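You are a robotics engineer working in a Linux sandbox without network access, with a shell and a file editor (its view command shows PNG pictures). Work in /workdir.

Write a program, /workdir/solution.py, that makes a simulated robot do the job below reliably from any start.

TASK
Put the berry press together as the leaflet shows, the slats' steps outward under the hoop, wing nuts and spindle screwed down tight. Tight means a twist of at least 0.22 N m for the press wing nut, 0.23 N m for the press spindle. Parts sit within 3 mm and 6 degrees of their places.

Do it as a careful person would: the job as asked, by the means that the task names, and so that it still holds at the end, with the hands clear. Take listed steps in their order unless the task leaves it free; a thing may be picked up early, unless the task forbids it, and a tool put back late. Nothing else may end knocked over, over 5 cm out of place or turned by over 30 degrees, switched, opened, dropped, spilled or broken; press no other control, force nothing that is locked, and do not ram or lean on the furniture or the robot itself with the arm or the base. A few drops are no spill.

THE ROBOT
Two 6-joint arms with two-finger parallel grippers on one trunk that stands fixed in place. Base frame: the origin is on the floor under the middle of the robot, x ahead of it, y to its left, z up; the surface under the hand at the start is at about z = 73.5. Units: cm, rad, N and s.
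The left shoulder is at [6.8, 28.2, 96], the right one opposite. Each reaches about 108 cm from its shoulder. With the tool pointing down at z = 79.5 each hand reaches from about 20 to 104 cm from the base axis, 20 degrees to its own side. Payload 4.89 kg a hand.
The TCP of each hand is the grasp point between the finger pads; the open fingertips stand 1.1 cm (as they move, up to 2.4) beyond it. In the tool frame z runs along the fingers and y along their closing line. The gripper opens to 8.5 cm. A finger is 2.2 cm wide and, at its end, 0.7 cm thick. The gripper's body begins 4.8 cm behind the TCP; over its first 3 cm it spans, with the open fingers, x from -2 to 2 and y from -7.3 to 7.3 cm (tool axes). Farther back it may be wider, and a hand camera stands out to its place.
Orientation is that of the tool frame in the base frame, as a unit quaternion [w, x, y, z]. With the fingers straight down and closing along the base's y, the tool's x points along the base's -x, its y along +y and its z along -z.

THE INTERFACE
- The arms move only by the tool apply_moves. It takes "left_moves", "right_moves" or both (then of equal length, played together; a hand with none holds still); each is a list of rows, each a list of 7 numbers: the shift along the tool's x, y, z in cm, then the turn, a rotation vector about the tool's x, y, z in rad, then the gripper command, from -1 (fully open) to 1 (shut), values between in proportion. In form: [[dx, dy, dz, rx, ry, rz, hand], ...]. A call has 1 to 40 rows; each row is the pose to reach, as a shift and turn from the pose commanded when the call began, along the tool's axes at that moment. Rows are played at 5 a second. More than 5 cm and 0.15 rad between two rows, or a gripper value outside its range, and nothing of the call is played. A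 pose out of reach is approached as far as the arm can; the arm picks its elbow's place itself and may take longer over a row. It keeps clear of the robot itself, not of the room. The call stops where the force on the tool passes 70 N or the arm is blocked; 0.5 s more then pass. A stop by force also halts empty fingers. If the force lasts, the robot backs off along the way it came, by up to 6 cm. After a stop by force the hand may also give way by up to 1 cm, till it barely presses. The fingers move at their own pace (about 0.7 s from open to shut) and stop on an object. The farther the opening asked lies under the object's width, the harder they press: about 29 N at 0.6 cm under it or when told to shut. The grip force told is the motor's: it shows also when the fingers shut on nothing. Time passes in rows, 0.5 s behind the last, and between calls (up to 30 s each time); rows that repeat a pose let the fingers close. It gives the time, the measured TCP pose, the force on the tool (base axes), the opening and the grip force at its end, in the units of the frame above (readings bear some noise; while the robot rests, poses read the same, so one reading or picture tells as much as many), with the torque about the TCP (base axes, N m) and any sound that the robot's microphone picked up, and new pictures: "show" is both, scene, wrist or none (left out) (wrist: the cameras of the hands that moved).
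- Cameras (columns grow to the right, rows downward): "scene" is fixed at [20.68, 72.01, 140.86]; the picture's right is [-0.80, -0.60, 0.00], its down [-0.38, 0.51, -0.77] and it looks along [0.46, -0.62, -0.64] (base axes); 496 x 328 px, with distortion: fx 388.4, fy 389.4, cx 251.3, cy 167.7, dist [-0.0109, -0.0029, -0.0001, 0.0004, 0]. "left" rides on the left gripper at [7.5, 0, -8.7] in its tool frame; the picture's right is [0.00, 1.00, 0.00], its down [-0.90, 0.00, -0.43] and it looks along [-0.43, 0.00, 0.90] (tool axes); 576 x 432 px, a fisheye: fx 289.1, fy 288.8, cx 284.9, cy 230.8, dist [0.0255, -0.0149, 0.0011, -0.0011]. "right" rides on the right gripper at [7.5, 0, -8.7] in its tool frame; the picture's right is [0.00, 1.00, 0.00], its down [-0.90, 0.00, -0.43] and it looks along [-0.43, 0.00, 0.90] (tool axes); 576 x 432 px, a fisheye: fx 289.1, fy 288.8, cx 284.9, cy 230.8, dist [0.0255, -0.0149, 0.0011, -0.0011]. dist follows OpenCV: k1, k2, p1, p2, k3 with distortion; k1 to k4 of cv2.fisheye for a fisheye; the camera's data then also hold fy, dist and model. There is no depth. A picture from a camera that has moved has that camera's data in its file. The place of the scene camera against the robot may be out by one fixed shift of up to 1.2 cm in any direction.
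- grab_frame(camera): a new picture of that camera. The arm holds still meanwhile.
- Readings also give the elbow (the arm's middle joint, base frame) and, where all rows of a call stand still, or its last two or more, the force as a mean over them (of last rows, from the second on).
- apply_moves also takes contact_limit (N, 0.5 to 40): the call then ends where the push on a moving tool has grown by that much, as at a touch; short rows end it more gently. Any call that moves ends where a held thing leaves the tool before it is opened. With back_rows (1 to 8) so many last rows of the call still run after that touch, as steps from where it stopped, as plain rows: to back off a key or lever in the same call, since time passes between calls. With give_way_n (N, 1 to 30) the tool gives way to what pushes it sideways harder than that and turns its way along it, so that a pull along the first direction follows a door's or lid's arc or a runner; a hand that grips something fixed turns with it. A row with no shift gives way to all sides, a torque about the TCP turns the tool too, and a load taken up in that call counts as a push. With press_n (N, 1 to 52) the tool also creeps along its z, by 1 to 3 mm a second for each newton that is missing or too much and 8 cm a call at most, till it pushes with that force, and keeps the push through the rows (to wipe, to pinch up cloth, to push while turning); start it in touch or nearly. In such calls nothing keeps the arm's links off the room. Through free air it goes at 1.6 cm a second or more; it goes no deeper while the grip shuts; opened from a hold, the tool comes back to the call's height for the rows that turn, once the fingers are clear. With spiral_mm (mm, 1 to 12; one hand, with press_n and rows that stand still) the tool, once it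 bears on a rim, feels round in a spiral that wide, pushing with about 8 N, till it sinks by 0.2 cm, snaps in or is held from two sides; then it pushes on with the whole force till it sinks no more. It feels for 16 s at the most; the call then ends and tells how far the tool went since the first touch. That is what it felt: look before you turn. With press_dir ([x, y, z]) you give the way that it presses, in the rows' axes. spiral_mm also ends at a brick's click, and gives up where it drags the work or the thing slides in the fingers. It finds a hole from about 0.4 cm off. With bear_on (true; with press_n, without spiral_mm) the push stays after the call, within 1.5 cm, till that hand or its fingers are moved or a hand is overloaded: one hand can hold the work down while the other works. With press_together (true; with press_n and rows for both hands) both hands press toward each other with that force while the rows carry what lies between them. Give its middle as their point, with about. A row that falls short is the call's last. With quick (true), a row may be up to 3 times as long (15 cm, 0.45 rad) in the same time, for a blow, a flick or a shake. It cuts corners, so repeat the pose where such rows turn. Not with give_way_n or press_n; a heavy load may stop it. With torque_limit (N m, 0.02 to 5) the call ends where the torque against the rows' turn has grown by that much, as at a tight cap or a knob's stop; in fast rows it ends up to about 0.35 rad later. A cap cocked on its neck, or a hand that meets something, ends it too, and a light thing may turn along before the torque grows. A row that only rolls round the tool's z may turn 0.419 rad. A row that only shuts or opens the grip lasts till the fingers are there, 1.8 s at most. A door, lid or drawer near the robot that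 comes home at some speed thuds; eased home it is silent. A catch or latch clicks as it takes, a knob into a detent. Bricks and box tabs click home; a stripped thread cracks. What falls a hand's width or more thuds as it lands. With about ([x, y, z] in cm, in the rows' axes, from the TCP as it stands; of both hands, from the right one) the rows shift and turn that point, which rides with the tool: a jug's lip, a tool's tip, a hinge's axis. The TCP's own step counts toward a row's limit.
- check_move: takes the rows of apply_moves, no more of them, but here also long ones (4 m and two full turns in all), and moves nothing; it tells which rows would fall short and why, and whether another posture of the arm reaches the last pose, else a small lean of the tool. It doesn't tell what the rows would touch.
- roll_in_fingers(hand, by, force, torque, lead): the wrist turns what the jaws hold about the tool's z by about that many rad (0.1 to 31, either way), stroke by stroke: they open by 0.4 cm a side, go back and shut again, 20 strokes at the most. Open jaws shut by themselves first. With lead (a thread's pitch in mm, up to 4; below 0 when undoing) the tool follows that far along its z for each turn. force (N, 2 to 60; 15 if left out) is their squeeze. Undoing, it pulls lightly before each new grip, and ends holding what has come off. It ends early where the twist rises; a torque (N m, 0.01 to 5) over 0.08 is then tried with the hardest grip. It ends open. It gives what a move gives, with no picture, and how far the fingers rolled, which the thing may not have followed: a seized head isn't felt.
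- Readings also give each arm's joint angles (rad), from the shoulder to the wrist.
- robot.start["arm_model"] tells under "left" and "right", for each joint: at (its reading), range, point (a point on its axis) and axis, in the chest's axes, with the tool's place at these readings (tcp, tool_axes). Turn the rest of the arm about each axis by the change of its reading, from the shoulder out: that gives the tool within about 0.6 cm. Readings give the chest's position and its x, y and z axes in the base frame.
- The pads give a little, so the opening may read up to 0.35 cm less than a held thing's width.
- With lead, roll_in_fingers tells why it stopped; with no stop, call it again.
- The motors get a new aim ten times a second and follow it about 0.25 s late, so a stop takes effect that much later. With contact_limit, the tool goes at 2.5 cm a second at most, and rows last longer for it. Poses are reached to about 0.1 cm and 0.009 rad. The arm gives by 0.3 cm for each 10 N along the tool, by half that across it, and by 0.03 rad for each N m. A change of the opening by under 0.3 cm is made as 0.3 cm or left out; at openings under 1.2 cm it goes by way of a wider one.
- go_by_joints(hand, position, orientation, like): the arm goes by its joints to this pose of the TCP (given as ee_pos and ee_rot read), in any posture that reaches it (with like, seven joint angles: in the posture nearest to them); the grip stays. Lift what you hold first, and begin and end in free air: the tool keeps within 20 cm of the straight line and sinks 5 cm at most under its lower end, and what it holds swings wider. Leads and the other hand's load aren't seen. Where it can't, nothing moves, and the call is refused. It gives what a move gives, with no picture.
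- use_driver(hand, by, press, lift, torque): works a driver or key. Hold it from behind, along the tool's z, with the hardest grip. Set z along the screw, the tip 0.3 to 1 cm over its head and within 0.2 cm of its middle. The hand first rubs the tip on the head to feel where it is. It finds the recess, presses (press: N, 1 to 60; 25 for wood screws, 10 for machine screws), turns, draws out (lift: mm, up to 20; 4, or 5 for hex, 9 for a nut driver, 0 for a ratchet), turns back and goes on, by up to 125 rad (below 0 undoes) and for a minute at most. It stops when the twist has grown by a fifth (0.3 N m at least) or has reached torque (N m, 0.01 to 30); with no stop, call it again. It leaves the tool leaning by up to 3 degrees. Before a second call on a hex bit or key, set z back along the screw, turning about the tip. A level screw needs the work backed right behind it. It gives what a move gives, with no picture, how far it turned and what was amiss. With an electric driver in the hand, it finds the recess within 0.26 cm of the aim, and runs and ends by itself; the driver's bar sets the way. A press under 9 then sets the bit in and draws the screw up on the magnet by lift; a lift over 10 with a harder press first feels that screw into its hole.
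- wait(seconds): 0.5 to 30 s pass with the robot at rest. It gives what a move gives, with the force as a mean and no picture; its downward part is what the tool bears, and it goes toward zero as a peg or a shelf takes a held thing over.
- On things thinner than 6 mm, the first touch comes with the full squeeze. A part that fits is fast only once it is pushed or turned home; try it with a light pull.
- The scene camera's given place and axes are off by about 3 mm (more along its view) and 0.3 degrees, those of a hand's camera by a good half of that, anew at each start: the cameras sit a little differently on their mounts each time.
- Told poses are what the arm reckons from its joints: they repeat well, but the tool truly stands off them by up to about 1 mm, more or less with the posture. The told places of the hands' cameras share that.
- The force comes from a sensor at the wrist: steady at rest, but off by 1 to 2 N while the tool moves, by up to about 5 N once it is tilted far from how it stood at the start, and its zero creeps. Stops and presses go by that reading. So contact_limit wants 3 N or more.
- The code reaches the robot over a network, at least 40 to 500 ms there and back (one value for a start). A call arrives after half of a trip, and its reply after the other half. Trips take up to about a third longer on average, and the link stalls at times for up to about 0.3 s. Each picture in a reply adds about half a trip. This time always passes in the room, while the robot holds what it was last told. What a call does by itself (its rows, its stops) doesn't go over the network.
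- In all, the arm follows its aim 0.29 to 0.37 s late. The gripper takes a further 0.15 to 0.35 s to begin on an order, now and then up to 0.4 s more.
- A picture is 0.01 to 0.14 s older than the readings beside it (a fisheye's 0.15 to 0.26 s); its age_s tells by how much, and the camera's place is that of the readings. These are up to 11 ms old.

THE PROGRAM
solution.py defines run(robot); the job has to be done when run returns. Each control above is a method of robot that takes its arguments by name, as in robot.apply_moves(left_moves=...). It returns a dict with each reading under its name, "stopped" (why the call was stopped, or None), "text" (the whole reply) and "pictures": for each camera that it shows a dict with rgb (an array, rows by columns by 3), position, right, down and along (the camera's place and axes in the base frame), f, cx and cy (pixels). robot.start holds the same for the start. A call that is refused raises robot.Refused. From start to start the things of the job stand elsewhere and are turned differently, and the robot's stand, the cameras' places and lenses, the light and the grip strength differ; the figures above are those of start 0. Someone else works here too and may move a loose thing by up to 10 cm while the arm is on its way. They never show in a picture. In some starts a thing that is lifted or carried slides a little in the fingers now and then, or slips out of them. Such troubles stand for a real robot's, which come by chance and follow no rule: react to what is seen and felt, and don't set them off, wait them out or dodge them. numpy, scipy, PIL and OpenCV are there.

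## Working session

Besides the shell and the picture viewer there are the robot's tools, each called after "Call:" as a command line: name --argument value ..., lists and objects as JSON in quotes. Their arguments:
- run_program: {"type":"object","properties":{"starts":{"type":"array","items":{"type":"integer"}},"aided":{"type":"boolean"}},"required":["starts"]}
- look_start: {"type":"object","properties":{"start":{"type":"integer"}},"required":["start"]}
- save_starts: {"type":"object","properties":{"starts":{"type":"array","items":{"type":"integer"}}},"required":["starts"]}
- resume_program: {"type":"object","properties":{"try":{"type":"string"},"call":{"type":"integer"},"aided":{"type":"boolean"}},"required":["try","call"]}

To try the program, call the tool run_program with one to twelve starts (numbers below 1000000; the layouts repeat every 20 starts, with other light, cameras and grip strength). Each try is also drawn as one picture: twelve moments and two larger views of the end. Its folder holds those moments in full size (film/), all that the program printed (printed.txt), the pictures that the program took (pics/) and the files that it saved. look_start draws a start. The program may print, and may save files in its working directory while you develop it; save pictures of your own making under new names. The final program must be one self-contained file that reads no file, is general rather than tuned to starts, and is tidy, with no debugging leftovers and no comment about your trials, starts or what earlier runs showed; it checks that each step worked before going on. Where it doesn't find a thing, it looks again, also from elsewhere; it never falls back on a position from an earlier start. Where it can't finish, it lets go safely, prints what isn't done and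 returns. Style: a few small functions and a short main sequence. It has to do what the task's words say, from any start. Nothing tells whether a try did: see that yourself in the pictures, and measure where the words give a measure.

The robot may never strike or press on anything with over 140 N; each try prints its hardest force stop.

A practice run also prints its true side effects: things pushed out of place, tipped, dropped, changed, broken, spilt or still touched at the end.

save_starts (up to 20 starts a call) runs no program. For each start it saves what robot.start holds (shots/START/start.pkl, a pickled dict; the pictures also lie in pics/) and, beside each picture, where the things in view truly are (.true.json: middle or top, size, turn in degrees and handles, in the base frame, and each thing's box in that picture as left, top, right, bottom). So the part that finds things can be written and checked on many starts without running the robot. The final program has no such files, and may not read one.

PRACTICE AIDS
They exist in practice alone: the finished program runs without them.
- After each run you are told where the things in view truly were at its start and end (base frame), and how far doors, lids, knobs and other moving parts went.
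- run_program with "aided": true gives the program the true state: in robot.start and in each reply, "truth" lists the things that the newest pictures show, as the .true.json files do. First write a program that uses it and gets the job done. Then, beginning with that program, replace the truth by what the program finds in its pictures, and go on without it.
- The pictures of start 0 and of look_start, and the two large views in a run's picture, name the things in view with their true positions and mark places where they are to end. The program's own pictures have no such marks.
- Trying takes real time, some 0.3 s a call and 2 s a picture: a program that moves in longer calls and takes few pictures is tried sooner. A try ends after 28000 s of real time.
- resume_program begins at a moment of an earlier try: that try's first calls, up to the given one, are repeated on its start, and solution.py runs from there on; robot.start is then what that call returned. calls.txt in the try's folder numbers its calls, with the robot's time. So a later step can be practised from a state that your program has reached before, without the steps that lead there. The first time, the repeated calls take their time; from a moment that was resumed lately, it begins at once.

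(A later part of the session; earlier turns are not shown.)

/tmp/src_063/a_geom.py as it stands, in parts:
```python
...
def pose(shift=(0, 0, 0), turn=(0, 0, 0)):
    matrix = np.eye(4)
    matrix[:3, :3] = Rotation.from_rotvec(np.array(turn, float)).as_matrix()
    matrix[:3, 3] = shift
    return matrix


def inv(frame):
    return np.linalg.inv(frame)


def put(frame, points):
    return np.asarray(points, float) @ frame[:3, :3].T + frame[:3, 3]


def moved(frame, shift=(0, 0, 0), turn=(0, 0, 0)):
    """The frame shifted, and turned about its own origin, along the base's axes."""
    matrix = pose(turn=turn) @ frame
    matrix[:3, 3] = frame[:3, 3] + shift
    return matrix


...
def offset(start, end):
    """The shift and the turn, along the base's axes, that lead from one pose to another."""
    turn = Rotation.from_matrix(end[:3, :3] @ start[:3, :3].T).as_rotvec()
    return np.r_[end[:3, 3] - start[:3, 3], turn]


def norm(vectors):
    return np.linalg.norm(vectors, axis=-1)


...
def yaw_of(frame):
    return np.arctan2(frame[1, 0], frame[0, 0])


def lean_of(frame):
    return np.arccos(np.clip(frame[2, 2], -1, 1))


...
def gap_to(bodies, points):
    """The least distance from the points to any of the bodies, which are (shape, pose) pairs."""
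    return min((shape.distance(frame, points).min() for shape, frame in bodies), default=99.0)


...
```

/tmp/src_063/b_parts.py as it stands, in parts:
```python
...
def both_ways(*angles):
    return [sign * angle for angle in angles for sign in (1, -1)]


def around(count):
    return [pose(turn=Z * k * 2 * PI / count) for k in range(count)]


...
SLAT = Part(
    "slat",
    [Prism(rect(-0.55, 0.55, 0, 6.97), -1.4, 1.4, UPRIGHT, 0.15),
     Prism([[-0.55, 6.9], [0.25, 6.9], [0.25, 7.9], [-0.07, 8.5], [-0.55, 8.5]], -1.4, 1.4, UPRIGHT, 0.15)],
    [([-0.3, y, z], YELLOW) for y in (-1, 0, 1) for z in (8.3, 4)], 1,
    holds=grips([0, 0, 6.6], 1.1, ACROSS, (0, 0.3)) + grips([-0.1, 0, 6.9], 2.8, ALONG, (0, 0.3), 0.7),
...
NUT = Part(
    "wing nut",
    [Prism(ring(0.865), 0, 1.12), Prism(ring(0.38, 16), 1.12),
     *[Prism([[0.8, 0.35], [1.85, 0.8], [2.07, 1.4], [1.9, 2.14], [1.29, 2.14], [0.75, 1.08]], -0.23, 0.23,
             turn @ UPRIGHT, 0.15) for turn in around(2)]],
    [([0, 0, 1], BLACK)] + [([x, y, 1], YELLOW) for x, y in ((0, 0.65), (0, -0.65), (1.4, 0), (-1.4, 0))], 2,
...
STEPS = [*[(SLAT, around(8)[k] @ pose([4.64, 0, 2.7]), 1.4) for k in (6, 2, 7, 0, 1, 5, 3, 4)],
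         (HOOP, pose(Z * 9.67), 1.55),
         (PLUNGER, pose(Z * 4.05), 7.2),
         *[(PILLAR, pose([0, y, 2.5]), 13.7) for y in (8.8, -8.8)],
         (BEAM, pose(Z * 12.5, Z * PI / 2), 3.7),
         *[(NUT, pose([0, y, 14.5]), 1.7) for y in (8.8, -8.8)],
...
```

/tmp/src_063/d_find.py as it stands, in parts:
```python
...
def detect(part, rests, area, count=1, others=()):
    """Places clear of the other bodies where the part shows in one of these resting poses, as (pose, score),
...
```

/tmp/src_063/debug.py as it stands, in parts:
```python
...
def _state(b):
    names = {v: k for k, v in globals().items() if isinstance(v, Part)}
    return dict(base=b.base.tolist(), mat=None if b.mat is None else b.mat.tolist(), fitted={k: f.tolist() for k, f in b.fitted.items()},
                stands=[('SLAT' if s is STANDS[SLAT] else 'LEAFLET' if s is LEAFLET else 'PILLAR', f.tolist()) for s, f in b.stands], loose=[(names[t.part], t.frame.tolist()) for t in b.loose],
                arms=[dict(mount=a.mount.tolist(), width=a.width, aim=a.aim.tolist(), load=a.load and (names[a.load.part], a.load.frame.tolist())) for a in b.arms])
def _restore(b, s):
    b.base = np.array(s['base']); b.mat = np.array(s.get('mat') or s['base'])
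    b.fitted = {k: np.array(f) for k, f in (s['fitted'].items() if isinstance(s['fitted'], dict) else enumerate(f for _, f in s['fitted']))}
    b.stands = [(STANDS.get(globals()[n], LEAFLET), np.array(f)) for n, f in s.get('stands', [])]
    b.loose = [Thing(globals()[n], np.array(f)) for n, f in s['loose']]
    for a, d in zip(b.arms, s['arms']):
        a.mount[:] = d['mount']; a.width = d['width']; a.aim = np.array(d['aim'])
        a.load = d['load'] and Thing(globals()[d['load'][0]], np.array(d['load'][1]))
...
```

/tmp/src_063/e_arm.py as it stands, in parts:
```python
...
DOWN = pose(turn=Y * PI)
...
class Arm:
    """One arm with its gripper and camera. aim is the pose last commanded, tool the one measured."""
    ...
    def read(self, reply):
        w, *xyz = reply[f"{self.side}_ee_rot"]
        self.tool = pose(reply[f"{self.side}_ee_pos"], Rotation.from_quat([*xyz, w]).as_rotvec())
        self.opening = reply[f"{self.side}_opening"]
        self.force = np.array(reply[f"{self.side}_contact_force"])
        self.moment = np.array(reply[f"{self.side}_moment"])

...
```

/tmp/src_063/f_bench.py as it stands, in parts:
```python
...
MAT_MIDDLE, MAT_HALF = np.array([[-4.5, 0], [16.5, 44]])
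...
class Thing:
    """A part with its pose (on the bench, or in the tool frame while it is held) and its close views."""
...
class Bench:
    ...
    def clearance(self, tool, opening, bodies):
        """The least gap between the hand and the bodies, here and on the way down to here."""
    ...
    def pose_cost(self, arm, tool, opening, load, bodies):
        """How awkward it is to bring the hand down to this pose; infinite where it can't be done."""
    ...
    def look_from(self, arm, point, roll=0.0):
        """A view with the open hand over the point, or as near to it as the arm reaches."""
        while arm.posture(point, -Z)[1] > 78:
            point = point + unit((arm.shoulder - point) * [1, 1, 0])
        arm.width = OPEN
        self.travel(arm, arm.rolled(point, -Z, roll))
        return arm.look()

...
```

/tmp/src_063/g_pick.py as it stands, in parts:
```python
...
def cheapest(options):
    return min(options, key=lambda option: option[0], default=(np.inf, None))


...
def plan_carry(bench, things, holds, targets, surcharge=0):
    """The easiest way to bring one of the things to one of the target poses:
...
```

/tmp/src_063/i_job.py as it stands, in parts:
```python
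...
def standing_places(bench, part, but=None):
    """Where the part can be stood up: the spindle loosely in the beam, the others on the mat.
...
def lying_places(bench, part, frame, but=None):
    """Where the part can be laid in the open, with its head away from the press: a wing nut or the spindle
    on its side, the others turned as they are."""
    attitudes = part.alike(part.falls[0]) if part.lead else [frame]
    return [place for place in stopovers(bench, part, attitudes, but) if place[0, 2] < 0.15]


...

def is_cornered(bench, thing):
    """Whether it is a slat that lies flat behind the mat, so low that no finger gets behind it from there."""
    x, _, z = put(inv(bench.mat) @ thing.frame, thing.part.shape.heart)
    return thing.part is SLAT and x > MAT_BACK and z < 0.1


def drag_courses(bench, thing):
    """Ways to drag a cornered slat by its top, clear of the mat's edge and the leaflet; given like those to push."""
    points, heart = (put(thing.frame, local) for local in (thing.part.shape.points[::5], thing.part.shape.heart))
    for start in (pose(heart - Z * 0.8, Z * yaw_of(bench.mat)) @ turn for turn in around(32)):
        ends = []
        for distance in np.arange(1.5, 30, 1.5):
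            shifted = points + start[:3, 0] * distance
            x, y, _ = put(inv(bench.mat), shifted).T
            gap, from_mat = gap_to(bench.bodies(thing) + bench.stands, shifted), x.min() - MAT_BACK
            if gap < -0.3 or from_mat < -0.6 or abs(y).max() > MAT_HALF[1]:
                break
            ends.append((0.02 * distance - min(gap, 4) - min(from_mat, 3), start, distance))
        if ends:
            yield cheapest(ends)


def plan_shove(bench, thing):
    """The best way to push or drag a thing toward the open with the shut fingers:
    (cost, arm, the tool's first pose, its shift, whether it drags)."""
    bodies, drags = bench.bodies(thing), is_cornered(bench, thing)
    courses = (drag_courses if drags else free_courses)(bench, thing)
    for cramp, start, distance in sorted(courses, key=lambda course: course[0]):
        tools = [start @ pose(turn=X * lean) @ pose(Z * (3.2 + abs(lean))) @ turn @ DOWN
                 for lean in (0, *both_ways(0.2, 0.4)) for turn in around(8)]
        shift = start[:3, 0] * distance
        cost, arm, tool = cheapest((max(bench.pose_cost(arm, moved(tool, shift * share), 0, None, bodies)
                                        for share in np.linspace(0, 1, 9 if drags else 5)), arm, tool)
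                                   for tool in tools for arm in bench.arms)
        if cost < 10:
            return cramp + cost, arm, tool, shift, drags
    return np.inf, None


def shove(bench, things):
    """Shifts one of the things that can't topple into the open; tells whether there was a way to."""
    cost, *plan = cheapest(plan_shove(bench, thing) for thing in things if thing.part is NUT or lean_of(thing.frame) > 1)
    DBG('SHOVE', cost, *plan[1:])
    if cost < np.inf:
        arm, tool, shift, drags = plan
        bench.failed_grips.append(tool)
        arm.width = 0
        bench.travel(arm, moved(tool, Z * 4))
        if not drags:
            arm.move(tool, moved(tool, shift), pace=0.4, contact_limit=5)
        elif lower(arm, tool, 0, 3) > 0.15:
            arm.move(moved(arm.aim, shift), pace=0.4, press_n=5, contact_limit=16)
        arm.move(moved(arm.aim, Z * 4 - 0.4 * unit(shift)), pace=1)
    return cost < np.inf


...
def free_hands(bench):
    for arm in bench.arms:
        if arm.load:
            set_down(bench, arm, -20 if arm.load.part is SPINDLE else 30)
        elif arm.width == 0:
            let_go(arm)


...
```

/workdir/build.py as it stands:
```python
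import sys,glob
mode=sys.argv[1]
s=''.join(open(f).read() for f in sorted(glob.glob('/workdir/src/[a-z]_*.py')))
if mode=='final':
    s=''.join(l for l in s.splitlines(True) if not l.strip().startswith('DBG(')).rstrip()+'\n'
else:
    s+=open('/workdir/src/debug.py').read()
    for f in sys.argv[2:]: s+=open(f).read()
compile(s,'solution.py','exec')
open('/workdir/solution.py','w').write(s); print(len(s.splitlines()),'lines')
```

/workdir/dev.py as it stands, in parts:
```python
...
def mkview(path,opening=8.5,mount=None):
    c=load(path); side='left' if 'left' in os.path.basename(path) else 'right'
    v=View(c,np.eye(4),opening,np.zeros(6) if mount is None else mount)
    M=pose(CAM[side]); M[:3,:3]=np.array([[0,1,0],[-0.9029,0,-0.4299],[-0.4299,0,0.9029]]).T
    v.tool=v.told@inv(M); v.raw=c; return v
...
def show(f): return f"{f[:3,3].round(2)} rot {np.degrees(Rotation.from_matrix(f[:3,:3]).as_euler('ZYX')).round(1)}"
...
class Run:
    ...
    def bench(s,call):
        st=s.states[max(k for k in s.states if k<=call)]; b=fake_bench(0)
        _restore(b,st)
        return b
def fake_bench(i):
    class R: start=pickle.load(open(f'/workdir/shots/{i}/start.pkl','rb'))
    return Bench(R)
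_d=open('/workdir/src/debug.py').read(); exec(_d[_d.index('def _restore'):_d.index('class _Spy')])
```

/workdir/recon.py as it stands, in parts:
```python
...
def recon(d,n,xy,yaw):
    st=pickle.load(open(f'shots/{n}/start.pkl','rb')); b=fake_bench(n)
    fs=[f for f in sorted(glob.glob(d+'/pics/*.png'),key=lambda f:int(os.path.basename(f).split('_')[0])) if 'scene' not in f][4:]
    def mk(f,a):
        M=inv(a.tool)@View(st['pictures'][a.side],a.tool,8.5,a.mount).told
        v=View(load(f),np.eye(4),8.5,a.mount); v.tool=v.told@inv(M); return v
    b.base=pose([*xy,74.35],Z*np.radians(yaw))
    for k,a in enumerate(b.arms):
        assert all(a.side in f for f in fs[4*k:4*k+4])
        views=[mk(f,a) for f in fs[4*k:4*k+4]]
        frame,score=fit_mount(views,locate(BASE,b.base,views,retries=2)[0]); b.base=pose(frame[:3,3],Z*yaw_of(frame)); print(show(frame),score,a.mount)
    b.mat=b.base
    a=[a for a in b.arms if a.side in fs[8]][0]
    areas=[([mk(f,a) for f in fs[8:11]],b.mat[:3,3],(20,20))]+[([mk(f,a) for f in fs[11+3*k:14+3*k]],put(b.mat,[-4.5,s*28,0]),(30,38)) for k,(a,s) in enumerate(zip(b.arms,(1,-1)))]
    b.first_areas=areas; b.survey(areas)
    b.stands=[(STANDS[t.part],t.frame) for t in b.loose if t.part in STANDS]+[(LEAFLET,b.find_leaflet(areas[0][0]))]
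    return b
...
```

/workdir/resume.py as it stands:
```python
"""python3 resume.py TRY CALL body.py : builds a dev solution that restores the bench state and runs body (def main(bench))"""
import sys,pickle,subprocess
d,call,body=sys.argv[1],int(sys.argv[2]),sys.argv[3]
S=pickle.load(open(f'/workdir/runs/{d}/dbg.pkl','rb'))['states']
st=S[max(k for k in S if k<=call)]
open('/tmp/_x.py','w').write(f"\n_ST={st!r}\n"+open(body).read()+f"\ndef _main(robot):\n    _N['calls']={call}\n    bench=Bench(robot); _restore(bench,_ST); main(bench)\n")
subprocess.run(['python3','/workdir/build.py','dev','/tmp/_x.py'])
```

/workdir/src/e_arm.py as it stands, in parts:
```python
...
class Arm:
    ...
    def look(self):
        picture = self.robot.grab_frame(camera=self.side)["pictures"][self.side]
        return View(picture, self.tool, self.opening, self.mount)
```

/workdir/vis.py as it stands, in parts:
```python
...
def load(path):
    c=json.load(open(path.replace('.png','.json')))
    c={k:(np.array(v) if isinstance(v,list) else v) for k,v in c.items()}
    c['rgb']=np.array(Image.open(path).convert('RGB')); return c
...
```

View /workdir/runs/063_start106/film.png

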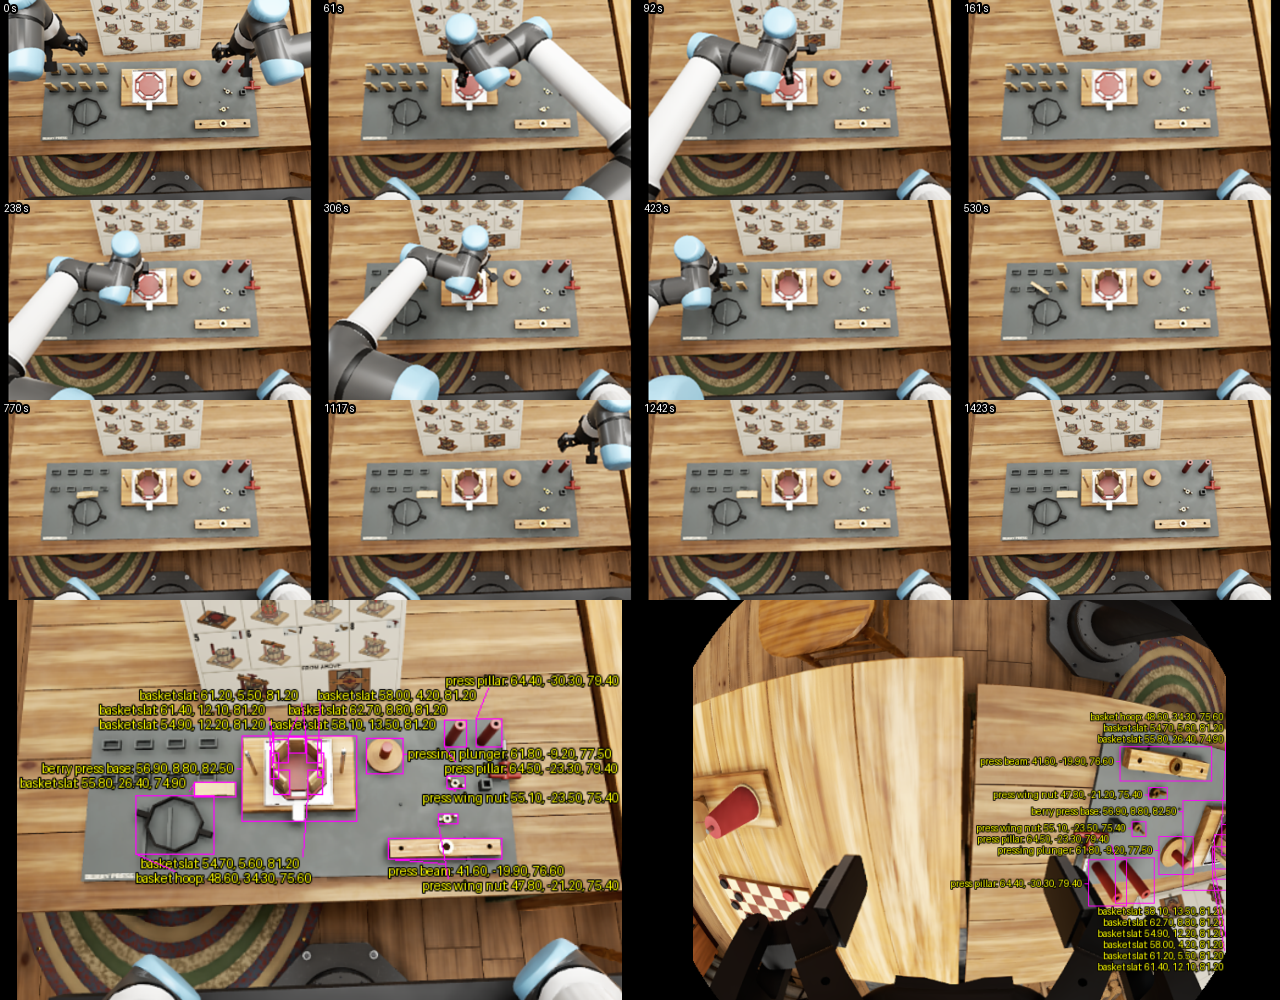

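```bash
cd /workdir; python3 - <<'E'
p='src/i_job.py'; s=open(p).read()
a,b=s.index("def drag_courses("),s.index("        tools = [start @ pose(turn=X * lean)")
s=s[:a]+'''def drag_courses(bench, thing):
    """Ways to drag a flat slat by its top, keeping to its side of the mat's edge; given like those to push."""
    points, heart = (put(thing.frame, local) for local in (thing.part.shape.points[::5], thing.part.shape.heart))
    side = 1 if is_cornered(bench, thing) else -1
    repeats = sum(norm((tried[:3, 3] - heart)[:2]) < 1 for tried in bench.failed_grips)
    for start in (pose(heart - Z * 0.8, Z * yaw_of(bench.mat)) @ turn for turn in around(32) if repeats < 2):
        ends = []
        for distance in np.arange(1.5, 30, 1.5):
            shifted = points + start[:3, 0] * distance
            beyond = abs(put(inv(bench.mat), shifted)[:, :2] - MAT_MIDDLE) - MAT_HALF
            gap, margin = gap_to(bench.bodies(thing) + bench.stands, shifted), (side * beyond.max(1)).min()
            if gap < -0.3 or margin < -0.6 or beyond[:, 1].max() > 0:
                break
            ends.append((7 + 6 * repeats + 0.02 * distance - min(gap, 4) - min(margin, 3), start, distance))
        if ends[2:]:
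            yield cheapest(ends[2:])


def plan_shove(bench, thing, drags):
    """The best way to push or drag a thing toward the open with the shut fingers:
    (cost, arm, the tool's first pose, its shift, whether it drags)."""
    bodies, courses = bench.bodies(thing), (drag_courses if drags else free_courses)(bench, thing)
    for cramp, start, distance in sorted(courses, key=lambda course: course[0]):
'''+s[b:]
old="    cost, *plan = cheapest(plan_shove(bench, thing) for thing in things if thing.part is NUT or lean_of(thing.frame) > 1)\n"
new="""    pushes = [plan_shove(bench, thing, False) for thing in things
              if (thing.part is NUT or lean_of(thing.frame) > 1) and not is_cornered(bench, thing)]
    cost, *plan = cheapest(pushes + [plan_shove(bench, thing, True) for thing in things if is_flat(bench, thing)])
"""
assert old in s; s=s.replace(old,new)
s=s.replace('''def is_cornered(bench, thing):''','''def is_flat(bench, thing):
    """Whether it is a slat that lies with a broad side on the mat or the table."""
    height = put(inv(bench.mat) @ thing.frame, thing.part.shape.heart)[2]
    return thing.part is SLAT and abs(thing.frame[2, 0]) > 0.9 and height < 0.85


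def is_cornered(bench, thing):''')
open(p,'w').write(s)
E
cat dev.py | head -40; awk '{d=$2-p; p=$2; if(d>25) print}' runs/063_start106/calls.txt; for d in runs/063_*; do echo $d $(stat -c %y $d/pics/$(ls $d/pics | head -1) | cut -c12-19) $(stat -c %y $d/film.png | cut -c12-19); done; nproc; python3 - <<'E'
import pickle
S=pickle.load(open('/workdir/runs/059_start96/dbg.pkl','rb'))['states']
for k,v in S.items(): print(k, list(v), v['arms'])
E
```

```text
import glob,os,sys,json,pickle,time
from vis import load,mont,plane,grid
for f in sorted(glob.glob('/workdir/src/[a-z]_*.py')): exec(compile(open(f).read(),f,'exec'))
np.set_printoptions(precision=3,suppress=True,linewidth=200)
CAM={'left':[7.45,0.025,-8.79],'right':[7.53,-0.16,-8.655]}
def mkview(path,opening=8.5,mount=None):
    c=load(path); side='left' if 'left' in os.path.basename(path) else 'right'
    v=View(c,np.eye(4),opening,np.zeros(6) if mount is None else mount)
    M=pose(CAM[side]); M[:3,:3]=np.array([[0,1,0],[-0.9029,0,-0.4299],[-0.4299,0,0.9029]]).T
    v.tool=v.told@inv(M); v.raw=c; return v
def overlay(v,items,blockers=(),size=500,margin=12,draw=True):
    pts=[]
    for sh,fr in items:
        p,_=sh.edges(fr,v.camera[:3,3]); pts.append(v.pixels(p[v.shows(p,blockers)]))
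    px=np.vstack(pts)
    if not len(px): return np.zeros((size,size,3),np.uint8)
    c=(px.min(0)+px.max(0))/2; s=size/((px.max(0)-px.min(0)).max()+2*margin)
    im=cv2.warpAffine(np.clip(v.rgb,0,255).astype(np.uint8),np.array([[-s,0,size/2+s*c[0]],[0,-s,size/2+s*c[1]]]),(size,size),flags=cv2.INTER_CUBIC)
    if draw:
        for q in (c-px)*s+size/2: cv2.circle(im,(int(q[0]*16),int(q[1]*16)),14,(0,255,60),-1,cv2.LINE_AA,4)
    return im
def measure(make,par,frame,views,slack,free=None,blockers=(),calibrate=False,reaches=(4,3,2,2,2,1.5,1.5)):
    """fit shape parameters together with the pose"""
    par=dict(par); free=free or list(par); guess=frame
    for reach in reaches:
        sh=make(**par); A=[];B=[];W=[]
        dS=[]
        for k in free:
            for e in (1e-4,-1e-4):
                s2=make(**{**par,k:par[k]+e}).samples
                if len(s2)==len(sh.samples): dS.append((s2[:,0]-sh.samples[:,0])/e); break
        from scipy.spatial import cKDTree
        tree=cKDTree(sh.samples[:,0])
        for v in views:
            rows,m,w=edge_equations(v,sh,frame,pose(frame[:3,3]),reach,blockers)
            idx=tree.query(put(inv(frame),v.match(sh,frame,reach,blockers)[0]))[1]
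            A.append(np.c_[rows,np.stack([np.sum(rows[:,:3]*(d[idx]@frame[:3,:3].T),1) for d in dS],1)]);B.append(m);W.append(w)
        A=np.vstack(A);B=np.concatenate(B);W=np.concatenate(W)
        K=np.diag(np.r_[slack,np.array([.3]*3+[.006]*3)*(1 if calibrate else 1e-4),[0.3]*len(free)]**-2.)
        gone=np.r_[offset(guess,frame),views[0].mount*calibrate,np.zeros(len(free))];x=np.zeros(len(K))
41 161.3 s apply_moves
183 530.4 s apply_moves
257 770.5 s apply_moves
284 879.7 s apply_moves
305 969.9 s apply_moves
325 1060.8 s apply_moves
345 1150.9 s apply_moves
366 1242.3 s apply_moves
373 1287.0 s apply_moves
379 1322.0 s apply_moves
405 1423.1 s apply_moves
runs/063_start100 00:00:00 00:00:00
runs/063_start101 00:00:00 00:00:00
runs/063_start102 00:00:00 00:00:00
runs/063_start103 00:00:00 00:00:00
runs/063_start104 00:00:00 00:00:00
runs/063_start105 00:00:00 00:00:00
runs/063_start106 00:00:00 00:00:00
runs/063_start107 00:00:00 00:00:00
runs/063_start108 00:00:00 00:00:00
runs/063_start97 00:00:00 00:00:00
runs/063_start98 00:00:00 00:00:00
runs/063_start99 00:00:00 00:00:00
2
494 ['base', 'mat', 'fitted', 'stands', 'loose', 'arms'] [{'mount': [-0.00759364523288646, -0.1325861602329565, -0.08808803451279901, 0.0016063843614751384, 0.0025920475889432437, 0.0014963043059046785], 'width': 8.5, 'aim': [[-1.0, 0.0, 1.2246467991473532e-16, 40.99], [0.0, 1.0, 0.0, 58.81399999999999], [-1.2246467991473532e-16, 0.0, -1.0, 105.98], [0.0, 0.0, 0.0, 1.0]], 'load': None}, {'mount': [0.43055756737293127, -0.04454818948156397, 0.13940357541385423, 0.0007916934043615062, 0.0029771710307065716, 0.0005320630956215157], 'width': 8.5, 'aim': [[-1.0, 0.0, 1.2246467991473532e-16, 40.99], [0.0, 1.0, 0.0, -58.786], [-1.2246467991473532e-16, 0.0, -1.0, 105.98], [0.0, 0.0, 0.0, 1.0]], 'load':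 None}]
```

```bash
cd /workdir; cat > /tmp/r106.py <<'E'
exec(open('recon.py').read())
t0=time.time()
d='runs/063_start106'
b=recon(d,6,[58.0,8.8],-1)
b.loose=[t for t in b.loose if t.part is not SLAT]; b.fitted={k:STEPS[k][1] for k in range(7)}
calls=[l.split() for l in open(d+'/calls.txt')]
fs=[f for f in sorted(glob.glob(d+'/pics/*.png'),key=lambda f:int(os.path.basename(f).split('_')[0])) if 'scene' not in f][2:]
grabs=[int(c[0]) for c in calls if c[-1]=='grab_frame']; print(len(fs),len(grabs),time.time()-t0)
S={}
for call in (256,283):
    mine=[f for f,g in zip(fs,grabs) if g<=call][-6:-3]; print(mine)
    views=[mkview(f,8.5,b.arms[0].mount) for f in mine]
    f,sc=detect(SLAT,SLAT.falls[:1],(views,put(b.mat,[-4.5,25,0]),(10,14)),1,b.bodies())[0]
    t=Thing(SLAT,f); b.loose.append(t); print(show(inv(b.mat)@f),sc,put(f,SLAT.shape.heart),is_flat(b,t),time.time()-t0)
    for drags in (False,True):
        p=plan_shove(b,t,drags); print(drags,p[0],p[3:] and (p[1].side,show(p[2]),p[3]),time.time()-t0)
        if p[0]<np.inf:
            t.frame=moved(f,p[3]); holds=[*SLAT.holds,*SLAT.spare_holds]
            print('   then',plan_carry(b,[t],holds,standing_places(b,SLAT,t),8)[0],time.time()-t0); t.frame=f
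    S[call]=_state(b); b.loose.remove(t)
pickle.dump(dict(states=S,views=[]),open(d+'/dbg.pkl','wb'))
E
timeout 500 python3 /tmp/r106.py 2>&1 | grep -v survey | cut -c1-200
```

```text
(no output)
```

```bash
cd /workdir; python3 - <<'E'
s=open('/tmp/r106.py').read()
a=s.index("    for drags in"); c=s.index("    S[call]=")
body=s[a:c]
s=s[:a]+"    T[call]=t\n"+s[c:]
s=s.replace("S={}","S={};T={}")+"for call in (283,256):\n    t=T[call]; f=t.frame; b.loose.append(t)\n"+body.replace("(False,True)","(True,)")+"    b.loose.remove(t)\n"
open('/tmp/r106.py','w').write(s)
E
(OMP_NUM_THREADS=1 OPENBLAS_NUM_THREADS=1 timeout 240 python3 -u /tmp/r106.py > /tmp/r106.log 2>&1; echo END >> /tmp/r106.log) & 
for i in $(seq 150); do sleep 1; grep -q END /tmp/r106.log && break; done; grep -v survey /tmp/r106.log | cut -c1-200
```

```text
[58.05  8.85 74.23] rot [-1.1 -0.3 -0.1] 0.607780812712688 [ 0.123 -0.361 -0.014 -0.001  0.     0.001]
[58.06  8.82 74.21] rot [-1.  -0.1 -0. ] 0.626187113751783 [ 0.244 -0.047  0.201  0.002  0.001 -0.001]
146 146 134.2653090953827
['runs/063_start106/pics/285_left.png', 'runs/063_start106/pics/287_left.png', 'runs/063_start106/pics/289_left.png']
[-2.93 29.76  1.34] rot [  3.6 -54.6  90.3] 0.6536328341911822 [55.873 34.383 75.533] False 150.1571192741394
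['runs/063_start106/pics/314_left.png', 'runs/063_start106/pics/316_left.png', 'runs/063_start106/pics/318_left.png']
```

```bash
cd /workdir; cat > h_resume3.py <<'E'
def main(bench):
    for a in bench.arms: a.aim = a.tool
    t = [t for t in bench.loose if t.part is SLAT][0]
    _ps, _mv = plan_shove, Arm.move
    globals()['plan_shove'] = lambda b, th, drags: _ps(b, th, drags) if drags else (np.inf, None)
    def mv(self, *g, **k):
        before = self.tool; r = _mv(self, *g, **k)
        if 'press_n' in k: DBG('dragged', offset(before, self.tool), self.force, r)
        return r
    Arm.move = mv
    for n in range(2):
        shove(bench, [t]); free_hands(bench)
        a = bench.arms[0]
        views = [bench.look_from(a, put(bench.mat, [-9, 14, 22]), r) for r in (0, 2)]
        t.frame, sc = detect(SLAT, SLAT.falls[:1], (views, put(bench.mat, [-9, 12, 0]), (12, 16)), 1, bench.bodies(t))[0]
        cost = plan_carry(bench, [t], [*SLAT.holds, *SLAT.spare_holds], standing_places(bench, SLAT, t), 8)[0]
        DBG('now', inv(bench.mat) @ t.frame, sc, cost)
        if cost < 40: break
E
python3 resume.py 063_start106 283 h_resume3.py; ps aux --sort=-%cpu | head -4 | cut -c1-160; sleep 15; tail -4 /tmp/r106.log | cut -c1-200
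```

```text
1616 lines
USER       PID %CPU %MEM    VSZ   RSS TTY      STAT START   TIME COMMAND
root     11016  0.7  0.0      0     0 ?        I    17:50   1:15 [kdamond.0]
root         1  0.5  0.3  66784 14320 ?        S<Ll Jan03   7:54 /process_api --firecracker-init --addr 0.0.0.0:2024 --max-ws-buffer-size 32768 --block-local-co
[-2.93 29.76  1.34] rot [  3.6 -54.6  90.3] 0.6536328341911822 [55.873 34.383 75.533] False 150.1571192741394
['runs/063_start106/pics/314_left.png', 'runs/063_start106/pics/316_left.png', 'runs/063_start106/pics/318_left.png']
[-2.65 21.85  0.51] rot [ 34.8 -88.5  55.4] 0.6197340051213417 [55.744 26.47  74.782] True 169.088054895401
END
```

```bash
cd /workdir; cat > /tmp/q.py <<'E'
exec(open('dev.py').read())
exec(_d[_d.index('def _restore'):_d.index('class _Spy')])
t0=time.time()
b=fake_bench(6); _restore(b,pickle.load(open('runs/063_start106/dbg.pkl','rb'))['states'][283])
t=[t for t in b.loose if t.part is SLAT][0]; bodies=b.bodies(t)
C=sorted(drag_courses(b,t),key=lambda c:c[0])
for c,s,d in C: print(round(c,2),s[:3,0],d)
print(time.time()-t0)
for c,s,d in C[:3]:
    for turn in around(4):
        tool=s@pose(Z*3.2)@turn@DOWN
        print(np.array([b.pose_cost(b.arms[0],moved(tool,s[:3,0]*d*k),0,None,bodies) for k in (0,.25,.5,1)]),round(b.clearance(tool,0,bodies),2),round(time.time()-t0,1))
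E
OMP_NUM_THREADS=1 OPENBLAS_NUM_THREADS=1 timeout 60 python3 -u /tmp/q.py
```

```text
2.75 [-0.541  0.841  0.   ] 22.5
3.0 [0.841 0.541 0.   ] 7.5
3.12 [ 1.    -0.018  0.   ] 6.0
3.24 [0.984 0.178 0.   ] 6.0
3.37 [ 0.977 -0.213  0.   ] 6.0
3.44 [0.931 0.366 0.   ] 7.5
3.77 [-0.366  0.931  0.   ] 21.0
3.97 [0.018 1.    0.   ] 4.5
3.98 [-0.931 -0.366  0.   ] 4.5
4.06 [-0.917  0.399  0.   ] 6.0
4.06 [-0.821  0.57   0.   ] 6.0
4.1 [-0.694  0.72   0.   ] 10.5
4.15 [-1.     0.018  0.   ] 4.5
4.17 [-0.984 -0.178  0.   ] 4.5
4.19 [-0.178  0.984  0.   ] 4.5
4.22 [-0.977  0.213  0.   ] 4.5
0.16136527061462402
[83.712 49.878  0.099  0.084] -0.68 0.2
[ 2.585 48.223  0.818    inf] 0.25 0.3
[11.177 49.826  0.058  0.073] 0.02 0.3
[ 2.151 47.665  0.02   0.006] 0.27 0.3
[ 2.151 69.066 69.056  0.027] 0.27 0.4
[83.712 69.158 69.141  0.105] -0.68 0.5
[ 2.585 69.478 69.515  0.539] 0.25 0.6
[11.177 69.07  69.055  0.052] 0.02 0.6
[ 1.313 69.063 69.005  0.001] 0.47 0.7
[ 89.917 193.917 254.969  13.602] -0.74 0.8
[inf inf inf inf] 0.47 0.8
[ 2.389 69.137 69.118  0.077] 0.22 0.8
```

```bash
cd /workdir; python3 - <<'E'
p='src/i_job.py'; s=open(p).read()
a,b=s.index("def drag_courses("),s.index("def plan_shove(")
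s=s[:a]+'''def drag_courses(bench, thing):
    """Ways to drag a flat slat by its top to where the fingers fit beside it, keeping to its side of
    the mat's edge; given like those to push."""
    heart, obstacles = put(thing.frame, SLAT.shape.heart), bench.bodies(thing) + bench.stands
    outline, beside = (put(moved(thing.frame, Z * 0.3), local) for local in (
        SLAT.shape.points[::5] * [0, 1, 1], [[0, y, z] for y in both_ways(2.3) for z in (3.2, 4.25, 5.3)]))
    side = 1 if is_cornered(bench, thing) else -1
    repeats = sum(norm((tried[:3, 3] - heart)[:2]) < 1 for tried in bench.failed_grips)
    for start in (pose(heart - Z * 0.8, Z * yaw_of(bench.mat)) @ turn for turn in around(32) if repeats < 2):
        ends = []
        for distance in np.arange(0.5, 30, 0.5):
            shift = start[:3, 0] * distance
            beyond = abs(put(inv(bench.mat), outline + shift)[:, :2] - MAT_MIDDLE) - MAT_HALF
            gap, margin = gap_to(obstacles, outline + shift), (side * beyond.max(1)).min()
            if gap < -0.15 or margin < -0.6 or beyond[:, 1].max() > 0:
                break
            if distance > 1 and gap_to(obstacles, beside + shift) > 0.6:
                ends.append((4 + 6 * repeats + 0.02 * distance - min(gap, 4) - min(margin, 3), start, distance))
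        if ends:
            yield cheapest(ends)


'''+s[b:]
open(p,'w').write(s)
E
cat > /tmp/q.py <<'E'
exec(open('dev.py').read())
exec(_d[_d.index('def _restore'):_d.index('class _Spy')])
t0=time.time()
for d,n,c in (('063_start106',6,283),('062_start96',16,517)):
    b=fake_bench(n); _restore(b,pickle.load(open(f'runs/{d}/dbg.pkl','rb'))['states'][c])
    t=[t for t in b.loose if t.part is SLAT][0]; bodies=b.bodies(t)
    C=sorted(drag_courses(b,t),key=lambda c:c[0])
    for c,s,d in C[:6]: print(round(c,2),s[:3,0],d)
    p=plan_shove(b,t,True); print(is_flat(b,t),p[0],p[3:],time.time()-t0)
    if p[0]<np.inf and n==6:
        t.frame=moved(t.frame,p[3]); holds=[*SLAT.holds,*SLAT.spare_holds]
        print('   then',plan_carry(b,[t],holds,standing_places(b,SLAT,t),8)[0],plan_carry(b,[t],holds,lying_places(b,SLAT,t.frame,t),20)[0],time.time()-t0)
E
OMP_NUM_THREADS=1 OPENBLAS_NUM_THREADS=1 timeout 80 python3 -u /tmp/q.py
```

```text
0.37 [-0.841 -0.541  0.   ] 2.0
0.53 [-0.72  -0.694  0.   ] 2.0
0.74 [-0.931 -0.366  0.   ] 2.0
0.98 [-0.984 -0.178  0.   ] 1.5
1.14 [-1.     0.018  0.   ] 1.5
1.17 [-0.821  0.57   0.   ] 2.0
True 1.7042571438168952 (array([-1.683, -1.081,  0.   ]), True) 11.23250961303711
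   then 182.02560534975981 31.002432265553782 19.828712701797485
-2.51 [0.194 0.981 0.   ] 24.5
-0.24 [0.381 0.924 0.   ] 7.0
-0.02 [0.554 0.832 0.   ] 5.0
0.14 [0.706 0.708 0.   ] 3.5
0.18 [-0.002  1.     0.   ] 5.5
0.22 [0.831 0.557 0.   ] 3.0
True -2.4913156412021156 (array([ 4.742, 24.037,  0.   ]), True) 24.98147439956665
```

```bash
cd /workdir; python3 - <<'E'
s=open('h_resume3.py').read()
s=s[:s.index("    for n in range(2):")]+"""    DBG('was', inv(bench.mat) @ t.frame)
    shove(bench, [t]); free_hands(bench)
    a = bench.arms[0]
    views = [bench.look_from(a, put(bench.mat, [-4, 17, 20]), 0)]
    old = t.frame
    t.frame, sc = detect(SLAT, SLAT.falls[:1], (views, put(bench.mat, [-4, 17, 0]), (9, 10)), 1, bench.bodies(t))[0]
    DBG('now', inv(bench.mat) @ t.frame, sc)
"""
open('h_resume3.py','w').write(s)
E
python3 resume.py 063_start106 283 h_resume3.py
```

```text
1619 lines
```

Call:
resume_program --try "063_start106" --call 283 --aided true

```text
start 106: the program ran to its end; ended at 886 s after 11 calls; force stops 0; side effects: none; picture: runs/064_start106/film.png
truly, at the start (base frame, cm): berry press base middle [56.9, 8.8, 82.5], turned -91.0 degrees; basket slat middle [58.7, 48.3, 78.6], turned 179.0 degrees; basket slat middle [58.6, 41.5, 78.6], turned 179.0 degrees; basket slat middle [58.5, 34.7, 78.6], turned 179.0 degrees; basket slat middle [58.4, 27.9, 78.6], turned 179.0 degrees; basket slat middle [66.2, 48.2, 78.6], turned 179.0 degrees; basket slat middle [66.1, 41.4, 78.6], turned 179.0 degrees; basket slat middle [66.0, 34.6, 78.6], turned 179.0 degrees; basket slat middle [65.9, 27.8, 78.6], turned 179.0 degrees; basket hoop middle [48.6, 34.3, 75.6], turned -19.0 degrees; pressing plunger middle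 [61.8, -9.2, 77.5], turned 160.0 degrees; press pillar middle [64.5, -23.3, 79.4], turned -91.0 degrees; press pillar middle [64.4, -30.3, 79.4], turned -91.0 degrees; press beam middle [41.6, -19.9, 76.6], turned -91.0 degrees; press wing nut middle [55.1, -23.5, 75.4], turned -121.0 degrees; press wing nut middle [47.8, -21.2, 75.4], turned 102.0 degrees
truly, at the end (base frame, cm): berry press base middle [56.9, 8.8, 82.5], turned -91.0 degrees; basket slat middle [58.1, 13.5, 81.2], turned 89.0 degrees; basket slat middle [62.7, 8.8, 81.2], turned -1.0 degrees; basket slat middle [54.3, 25.4, 74.9], turned -10.0 degrees; basket slat middle [54.9, 12.2, 81.2], turned 134.0 degrees; basket slat middle [58.0, 4.2, 81.2], turned -91.0 degrees; basket slat middle [61.2, 5.5, 81.2], turned -46.0 degrees; basket slat middle [61.4, 12.1, 81.2], turned 45.0 degrees; basket slat middle [54.7, 5.6, 81.2], turned -137.0 degrees; basket hoop middle [48.6, 34.3, 75.6], turned -19.0 degrees; pressing plunger middle [61.8, -9.2, 77.5], turned 160.0 degrees; press pillar middle [64.5, -23.3, 79.4], turned -91.0 degrees; press pillar middle [64.4, -30.3, 79.4], turned -91.0 degrees; press beam middle [41.6, -19.9, 76.6], turned -91.0 degrees; press wing nut middle [55.1, -23.5, 75.4], turned -121.0 degrees; press wing nut middle [47.8, -21.2, 75.4], turned 102.0 degrees
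```

```bash
cd /workdir; d=$(ls -d runs/*_start106 | tail -1); cut -c1-300 $d/log.txt; cut -c1-260 $d/calls_log.txt; cp /tmp/solution_063.py solution.py
```

```text
c283 v-1 was [-2.65 21.85 0.51]r[34.8 -88.5 55.4]
c283 v-1 SHOVE 1.70 [54.99 27.65 77.3]r[-147.3 0. -157.1] [-1.68 -1.08 0.] True
c287 v-1 lowered [-0.04 0.01 0.55]d[0.3 0.1 -0.1] [-0.7 0.5 1.4] [-0.03 -0.06 0.04]
c288 v-1 dragged [-1.57 -1.07 -0.02]d[0.1 -0.2 0.] [1.1 2.2 5.1] None
c294 v0 now [-3.8 20.8 0.2]r[161.2 -76.9 -72.2] 0.71
c294 v0 END real 74.67 cpu 18.53
c284 t862.9 apply_moves right n15 {} p[40.99, -58.79, 105.97] q-0.803 f[-0.2, 0.7, 0.1] m[-0.09, -0.01, -0.02] o8.52 g0.1 
c285 t868.3 apply_moves left n18 {} p[54.9, 27.76, 81.12] q0.436 f[-0.9, 0.5, 1.1] m[-0.02, -0.07, 0.04] o0.0 g34.6 
c286 t869.8 apply_moves left n3 {} p[54.9, 27.76, 81.13] q0.436 f[-0.9, 0.4, 1.2] m[0.01, -0.06, 0.05] o0.0 g34.4 
c287 t873.2 apply_moves left n16 {'contact_limit': 3} p[54.95, 27.66, 77.85] q0.438 f[-0.7, 0.5, 1.4] m[-0.03, -0.06, 0.04] o0.0 g34.5 stopped in row 14 (left hand): the force on the tool changed by as muc
c288 t875.2 apply_moves left n6 {'press_n': 5, 'contact_limit': 16} p[53.38, 26.59, 77.83] q0.461 f[1.1, 2.2, 5.1] m[-0.09, -0.09, 0.04] o0.0 g34.5 
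c289 t877.0 apply_moves left n5 {} p[53.66, 26.72, 81.68] q0.457 f[-1.0, 1.0, 0.1] m[-0.13, -0.1, 0.01] o0.0 g34.0 
c290 t878.8 apply_moves left n3 {} p[53.67, 26.71, 81.68] q0.457 f[-1.2, 1.2, 0.0] m[-0.16, -0.13, 0.01] o0.8 g0.1 
c291 t880.4 apply_moves left n4 {} p[52.72, 28.26, 85.84] q0.415 f[-1.2, 0.3, 0.2] m[-0.04, -0.14, 0.06] o0.8 g0.1 
c292 t883.9 apply_moves left n13 {} p[54.44, 25.87, 94.07] q0.003 f[-0.2, 0.4, -0.2] m[-0.06, -0.01, 0.01] o8.52 g0.0 
c293 t885.2 apply_moves left n3 {} p[54.44, 25.87, 94.07] q0.003 f[0.4, 0.7, 0.3] m[-0.1, 0.07, 0.01] o8.52 g0.1 
```

```bash
cd /workdir; grep -H 'END real' runs/05[5-8]_*/log.txt | cut -c1-100; python3 build.py final; grep -n -e DBG -e 'open(' -e truth -e pickle solution.py; awk 'length>125' solution.py; sed -n '/^def is_flat/,/^def plan_fetch/p' solution.py; python3 -c "import solution; print('ok')"; cp solution.py /tmp/solution_065.py
```

```text
runs/057_start69/log.txt:c950 v30 END real 1001.95 cpu 70.83
runs/058_start73/log.txt:c678 v143 END real 4825.67 cpu 530.07
runs/058_start74/log.txt:c596 v124 END real 4048.54 cpu 393.51
runs/058_start75/log.txt:c719 v158 END real 4797.17 cpu 527.63
runs/058_start76/log.txt:c662 v137 END real 4529.36 cpu 451.42
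runs/058_start77/log.txt:c621 v126 END real 4178.71 cpu 403.70
runs/058_start78/log.txt:c651 v139 END real 4292.15 cpu 426.36
runs/058_start79/log.txt:c602 v126 END real 4287.54 cpu 395.27
runs/058_start80/log.txt:c741 v162 END real 4586.61 cpu 521.69
runs/058_start81/log.txt:c581 v124 END real 3903.07 cpu 384.43
runs/058_start82/log.txt:c607 v125 END real 4002.90 cpu 391.90
runs/058_start83/log.txt:c627 v127 END real 4162.61 cpu 400.65
runs/058_start84/log.txt:c638 v136 END real 4375.52 cpu 469.91
1513 lines
def is_flat(bench, thing):
    """Whether it is a slat that lies with a broad side on the mat or the table."""
    height = put(inv(bench.mat) @ thing.frame, thing.part.shape.heart)[2]
    return thing.part is SLAT and abs(thing.frame[2, 0]) > 0.9 and height < 0.85


def is_cornered(bench, thing):
    """Whether it is a slat that lies flat behind the mat, so low that no finger gets behind it from there."""
    x, _, z = put(inv(bench.mat) @ thing.frame, thing.part.shape.heart)
    return thing.part is SLAT and x > MAT_BACK and z < 0.1


def drag_courses(bench, thing):
    """Ways to drag a flat slat by its top to where the fingers fit beside it, keeping to its side of
    the mat's edge; given like those to push."""
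    heart, obstacles = put(thing.frame, SLAT.shape.heart), bench.bodies(thing) + bench.stands
    outline, beside = (put(moved(thing.frame, Z * 0.3), local) for local in (
        SLAT.shape.points[::5] * [0, 1, 1], [[0, y, z] for y in both_ways(2.3) for z in (3.2, 4.25, 5.3)]))
    side = 1 if is_cornered(bench, thing) else -1
    repeats = sum(norm((tried[:3, 3] - heart)[:2]) < 1 for tried in bench.failed_grips)
    for start in (pose(heart - Z * 0.8, Z * yaw_of(bench.mat)) @ turn for turn in around(32) if repeats < 2):
        ends = []
        for distance in np.arange(0.5, 30, 0.5):
            shift = start[:3, 0] * distance
            beyond = abs(put(inv(bench.mat), outline + shift)[:, :2] - MAT_MIDDLE) - MAT_HALF
            gap, margin = gap_to(obstacles, outline + shift), (side * beyond.max(1)).min()
            if gap < -0.15 or margin < -0.6 or beyond[:, 1].max() > 0:
                break
            if distance > 1 and gap_to(obstacles, beside + shift) > 0.6:
                ends.append((4 + 6 * repeats + 0.02 * distance - min(gap, 4) - min(margin, 3), start, distance))
        if ends:
            yield cheapest(ends)


def plan_shove(bench, thing, drags):
    """The best way to push or drag a thing toward the open with the shut fingers:
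    (cost, arm, the tool's first pose, its shift, whether it drags)."""
    bodies, courses = bench.bodies(thing), (drag_courses if drags else free_courses)(bench, thing)
    for cramp, start, distance in sorted(courses, key=lambda course: course[0]):
        tools = [start @ pose(turn=X * lean) @ pose(Z * (3.2 + abs(lean))) @ turn @ DOWN
                 for lean in (0, *both_ways(0.2, 0.4)) for turn in around(8)]
        shift = start[:3, 0] * distance
        cost, arm, tool = cheapest((max(bench.pose_cost(arm, moved(tool, shift * share), 0, None, bodies)
                                        for share in np.linspace(0, 1, 9 if drags else 5)), arm, tool)
                                   for tool in tools for arm in bench.arms)
        if cost < 10:
            return cramp + cost, arm, tool, shift, drags
    return np.inf, None


def shove(bench, things):
    """Shifts one of the things that can't topple into the open; tells whether there was a way to."""
    pushes = [plan_shove(bench, thing, False) for thing in things
              if (thing.part is NUT or lean_of(thing.frame) > 1) and not is_cornered(bench, thing)]
    cost, *plan = cheapest(pushes + [plan_shove(bench, thing, True) for thing in things if is_flat(bench, thing)])
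    if cost < np.inf:
        arm, tool, shift, drags = plan
        bench.failed_grips.append(tool)
        arm.width = 0
        bench.travel(arm, moved(tool, Z * 4))
        if not drags:
            arm.move(tool, moved(tool, shift), pace=0.4, contact_limit=5)
        elif lower(arm, tool, 0, 3) > 0.15:
            arm.move(moved(arm.aim, shift), pace=0.4, press_n=5, contact_limit=16)
        arm.move(moved(arm.aim, Z * 4 - 0.4 * unit(shift)), pace=1)
    return cost < np.inf


def plan_fetch(bench, part, place):
ok
```

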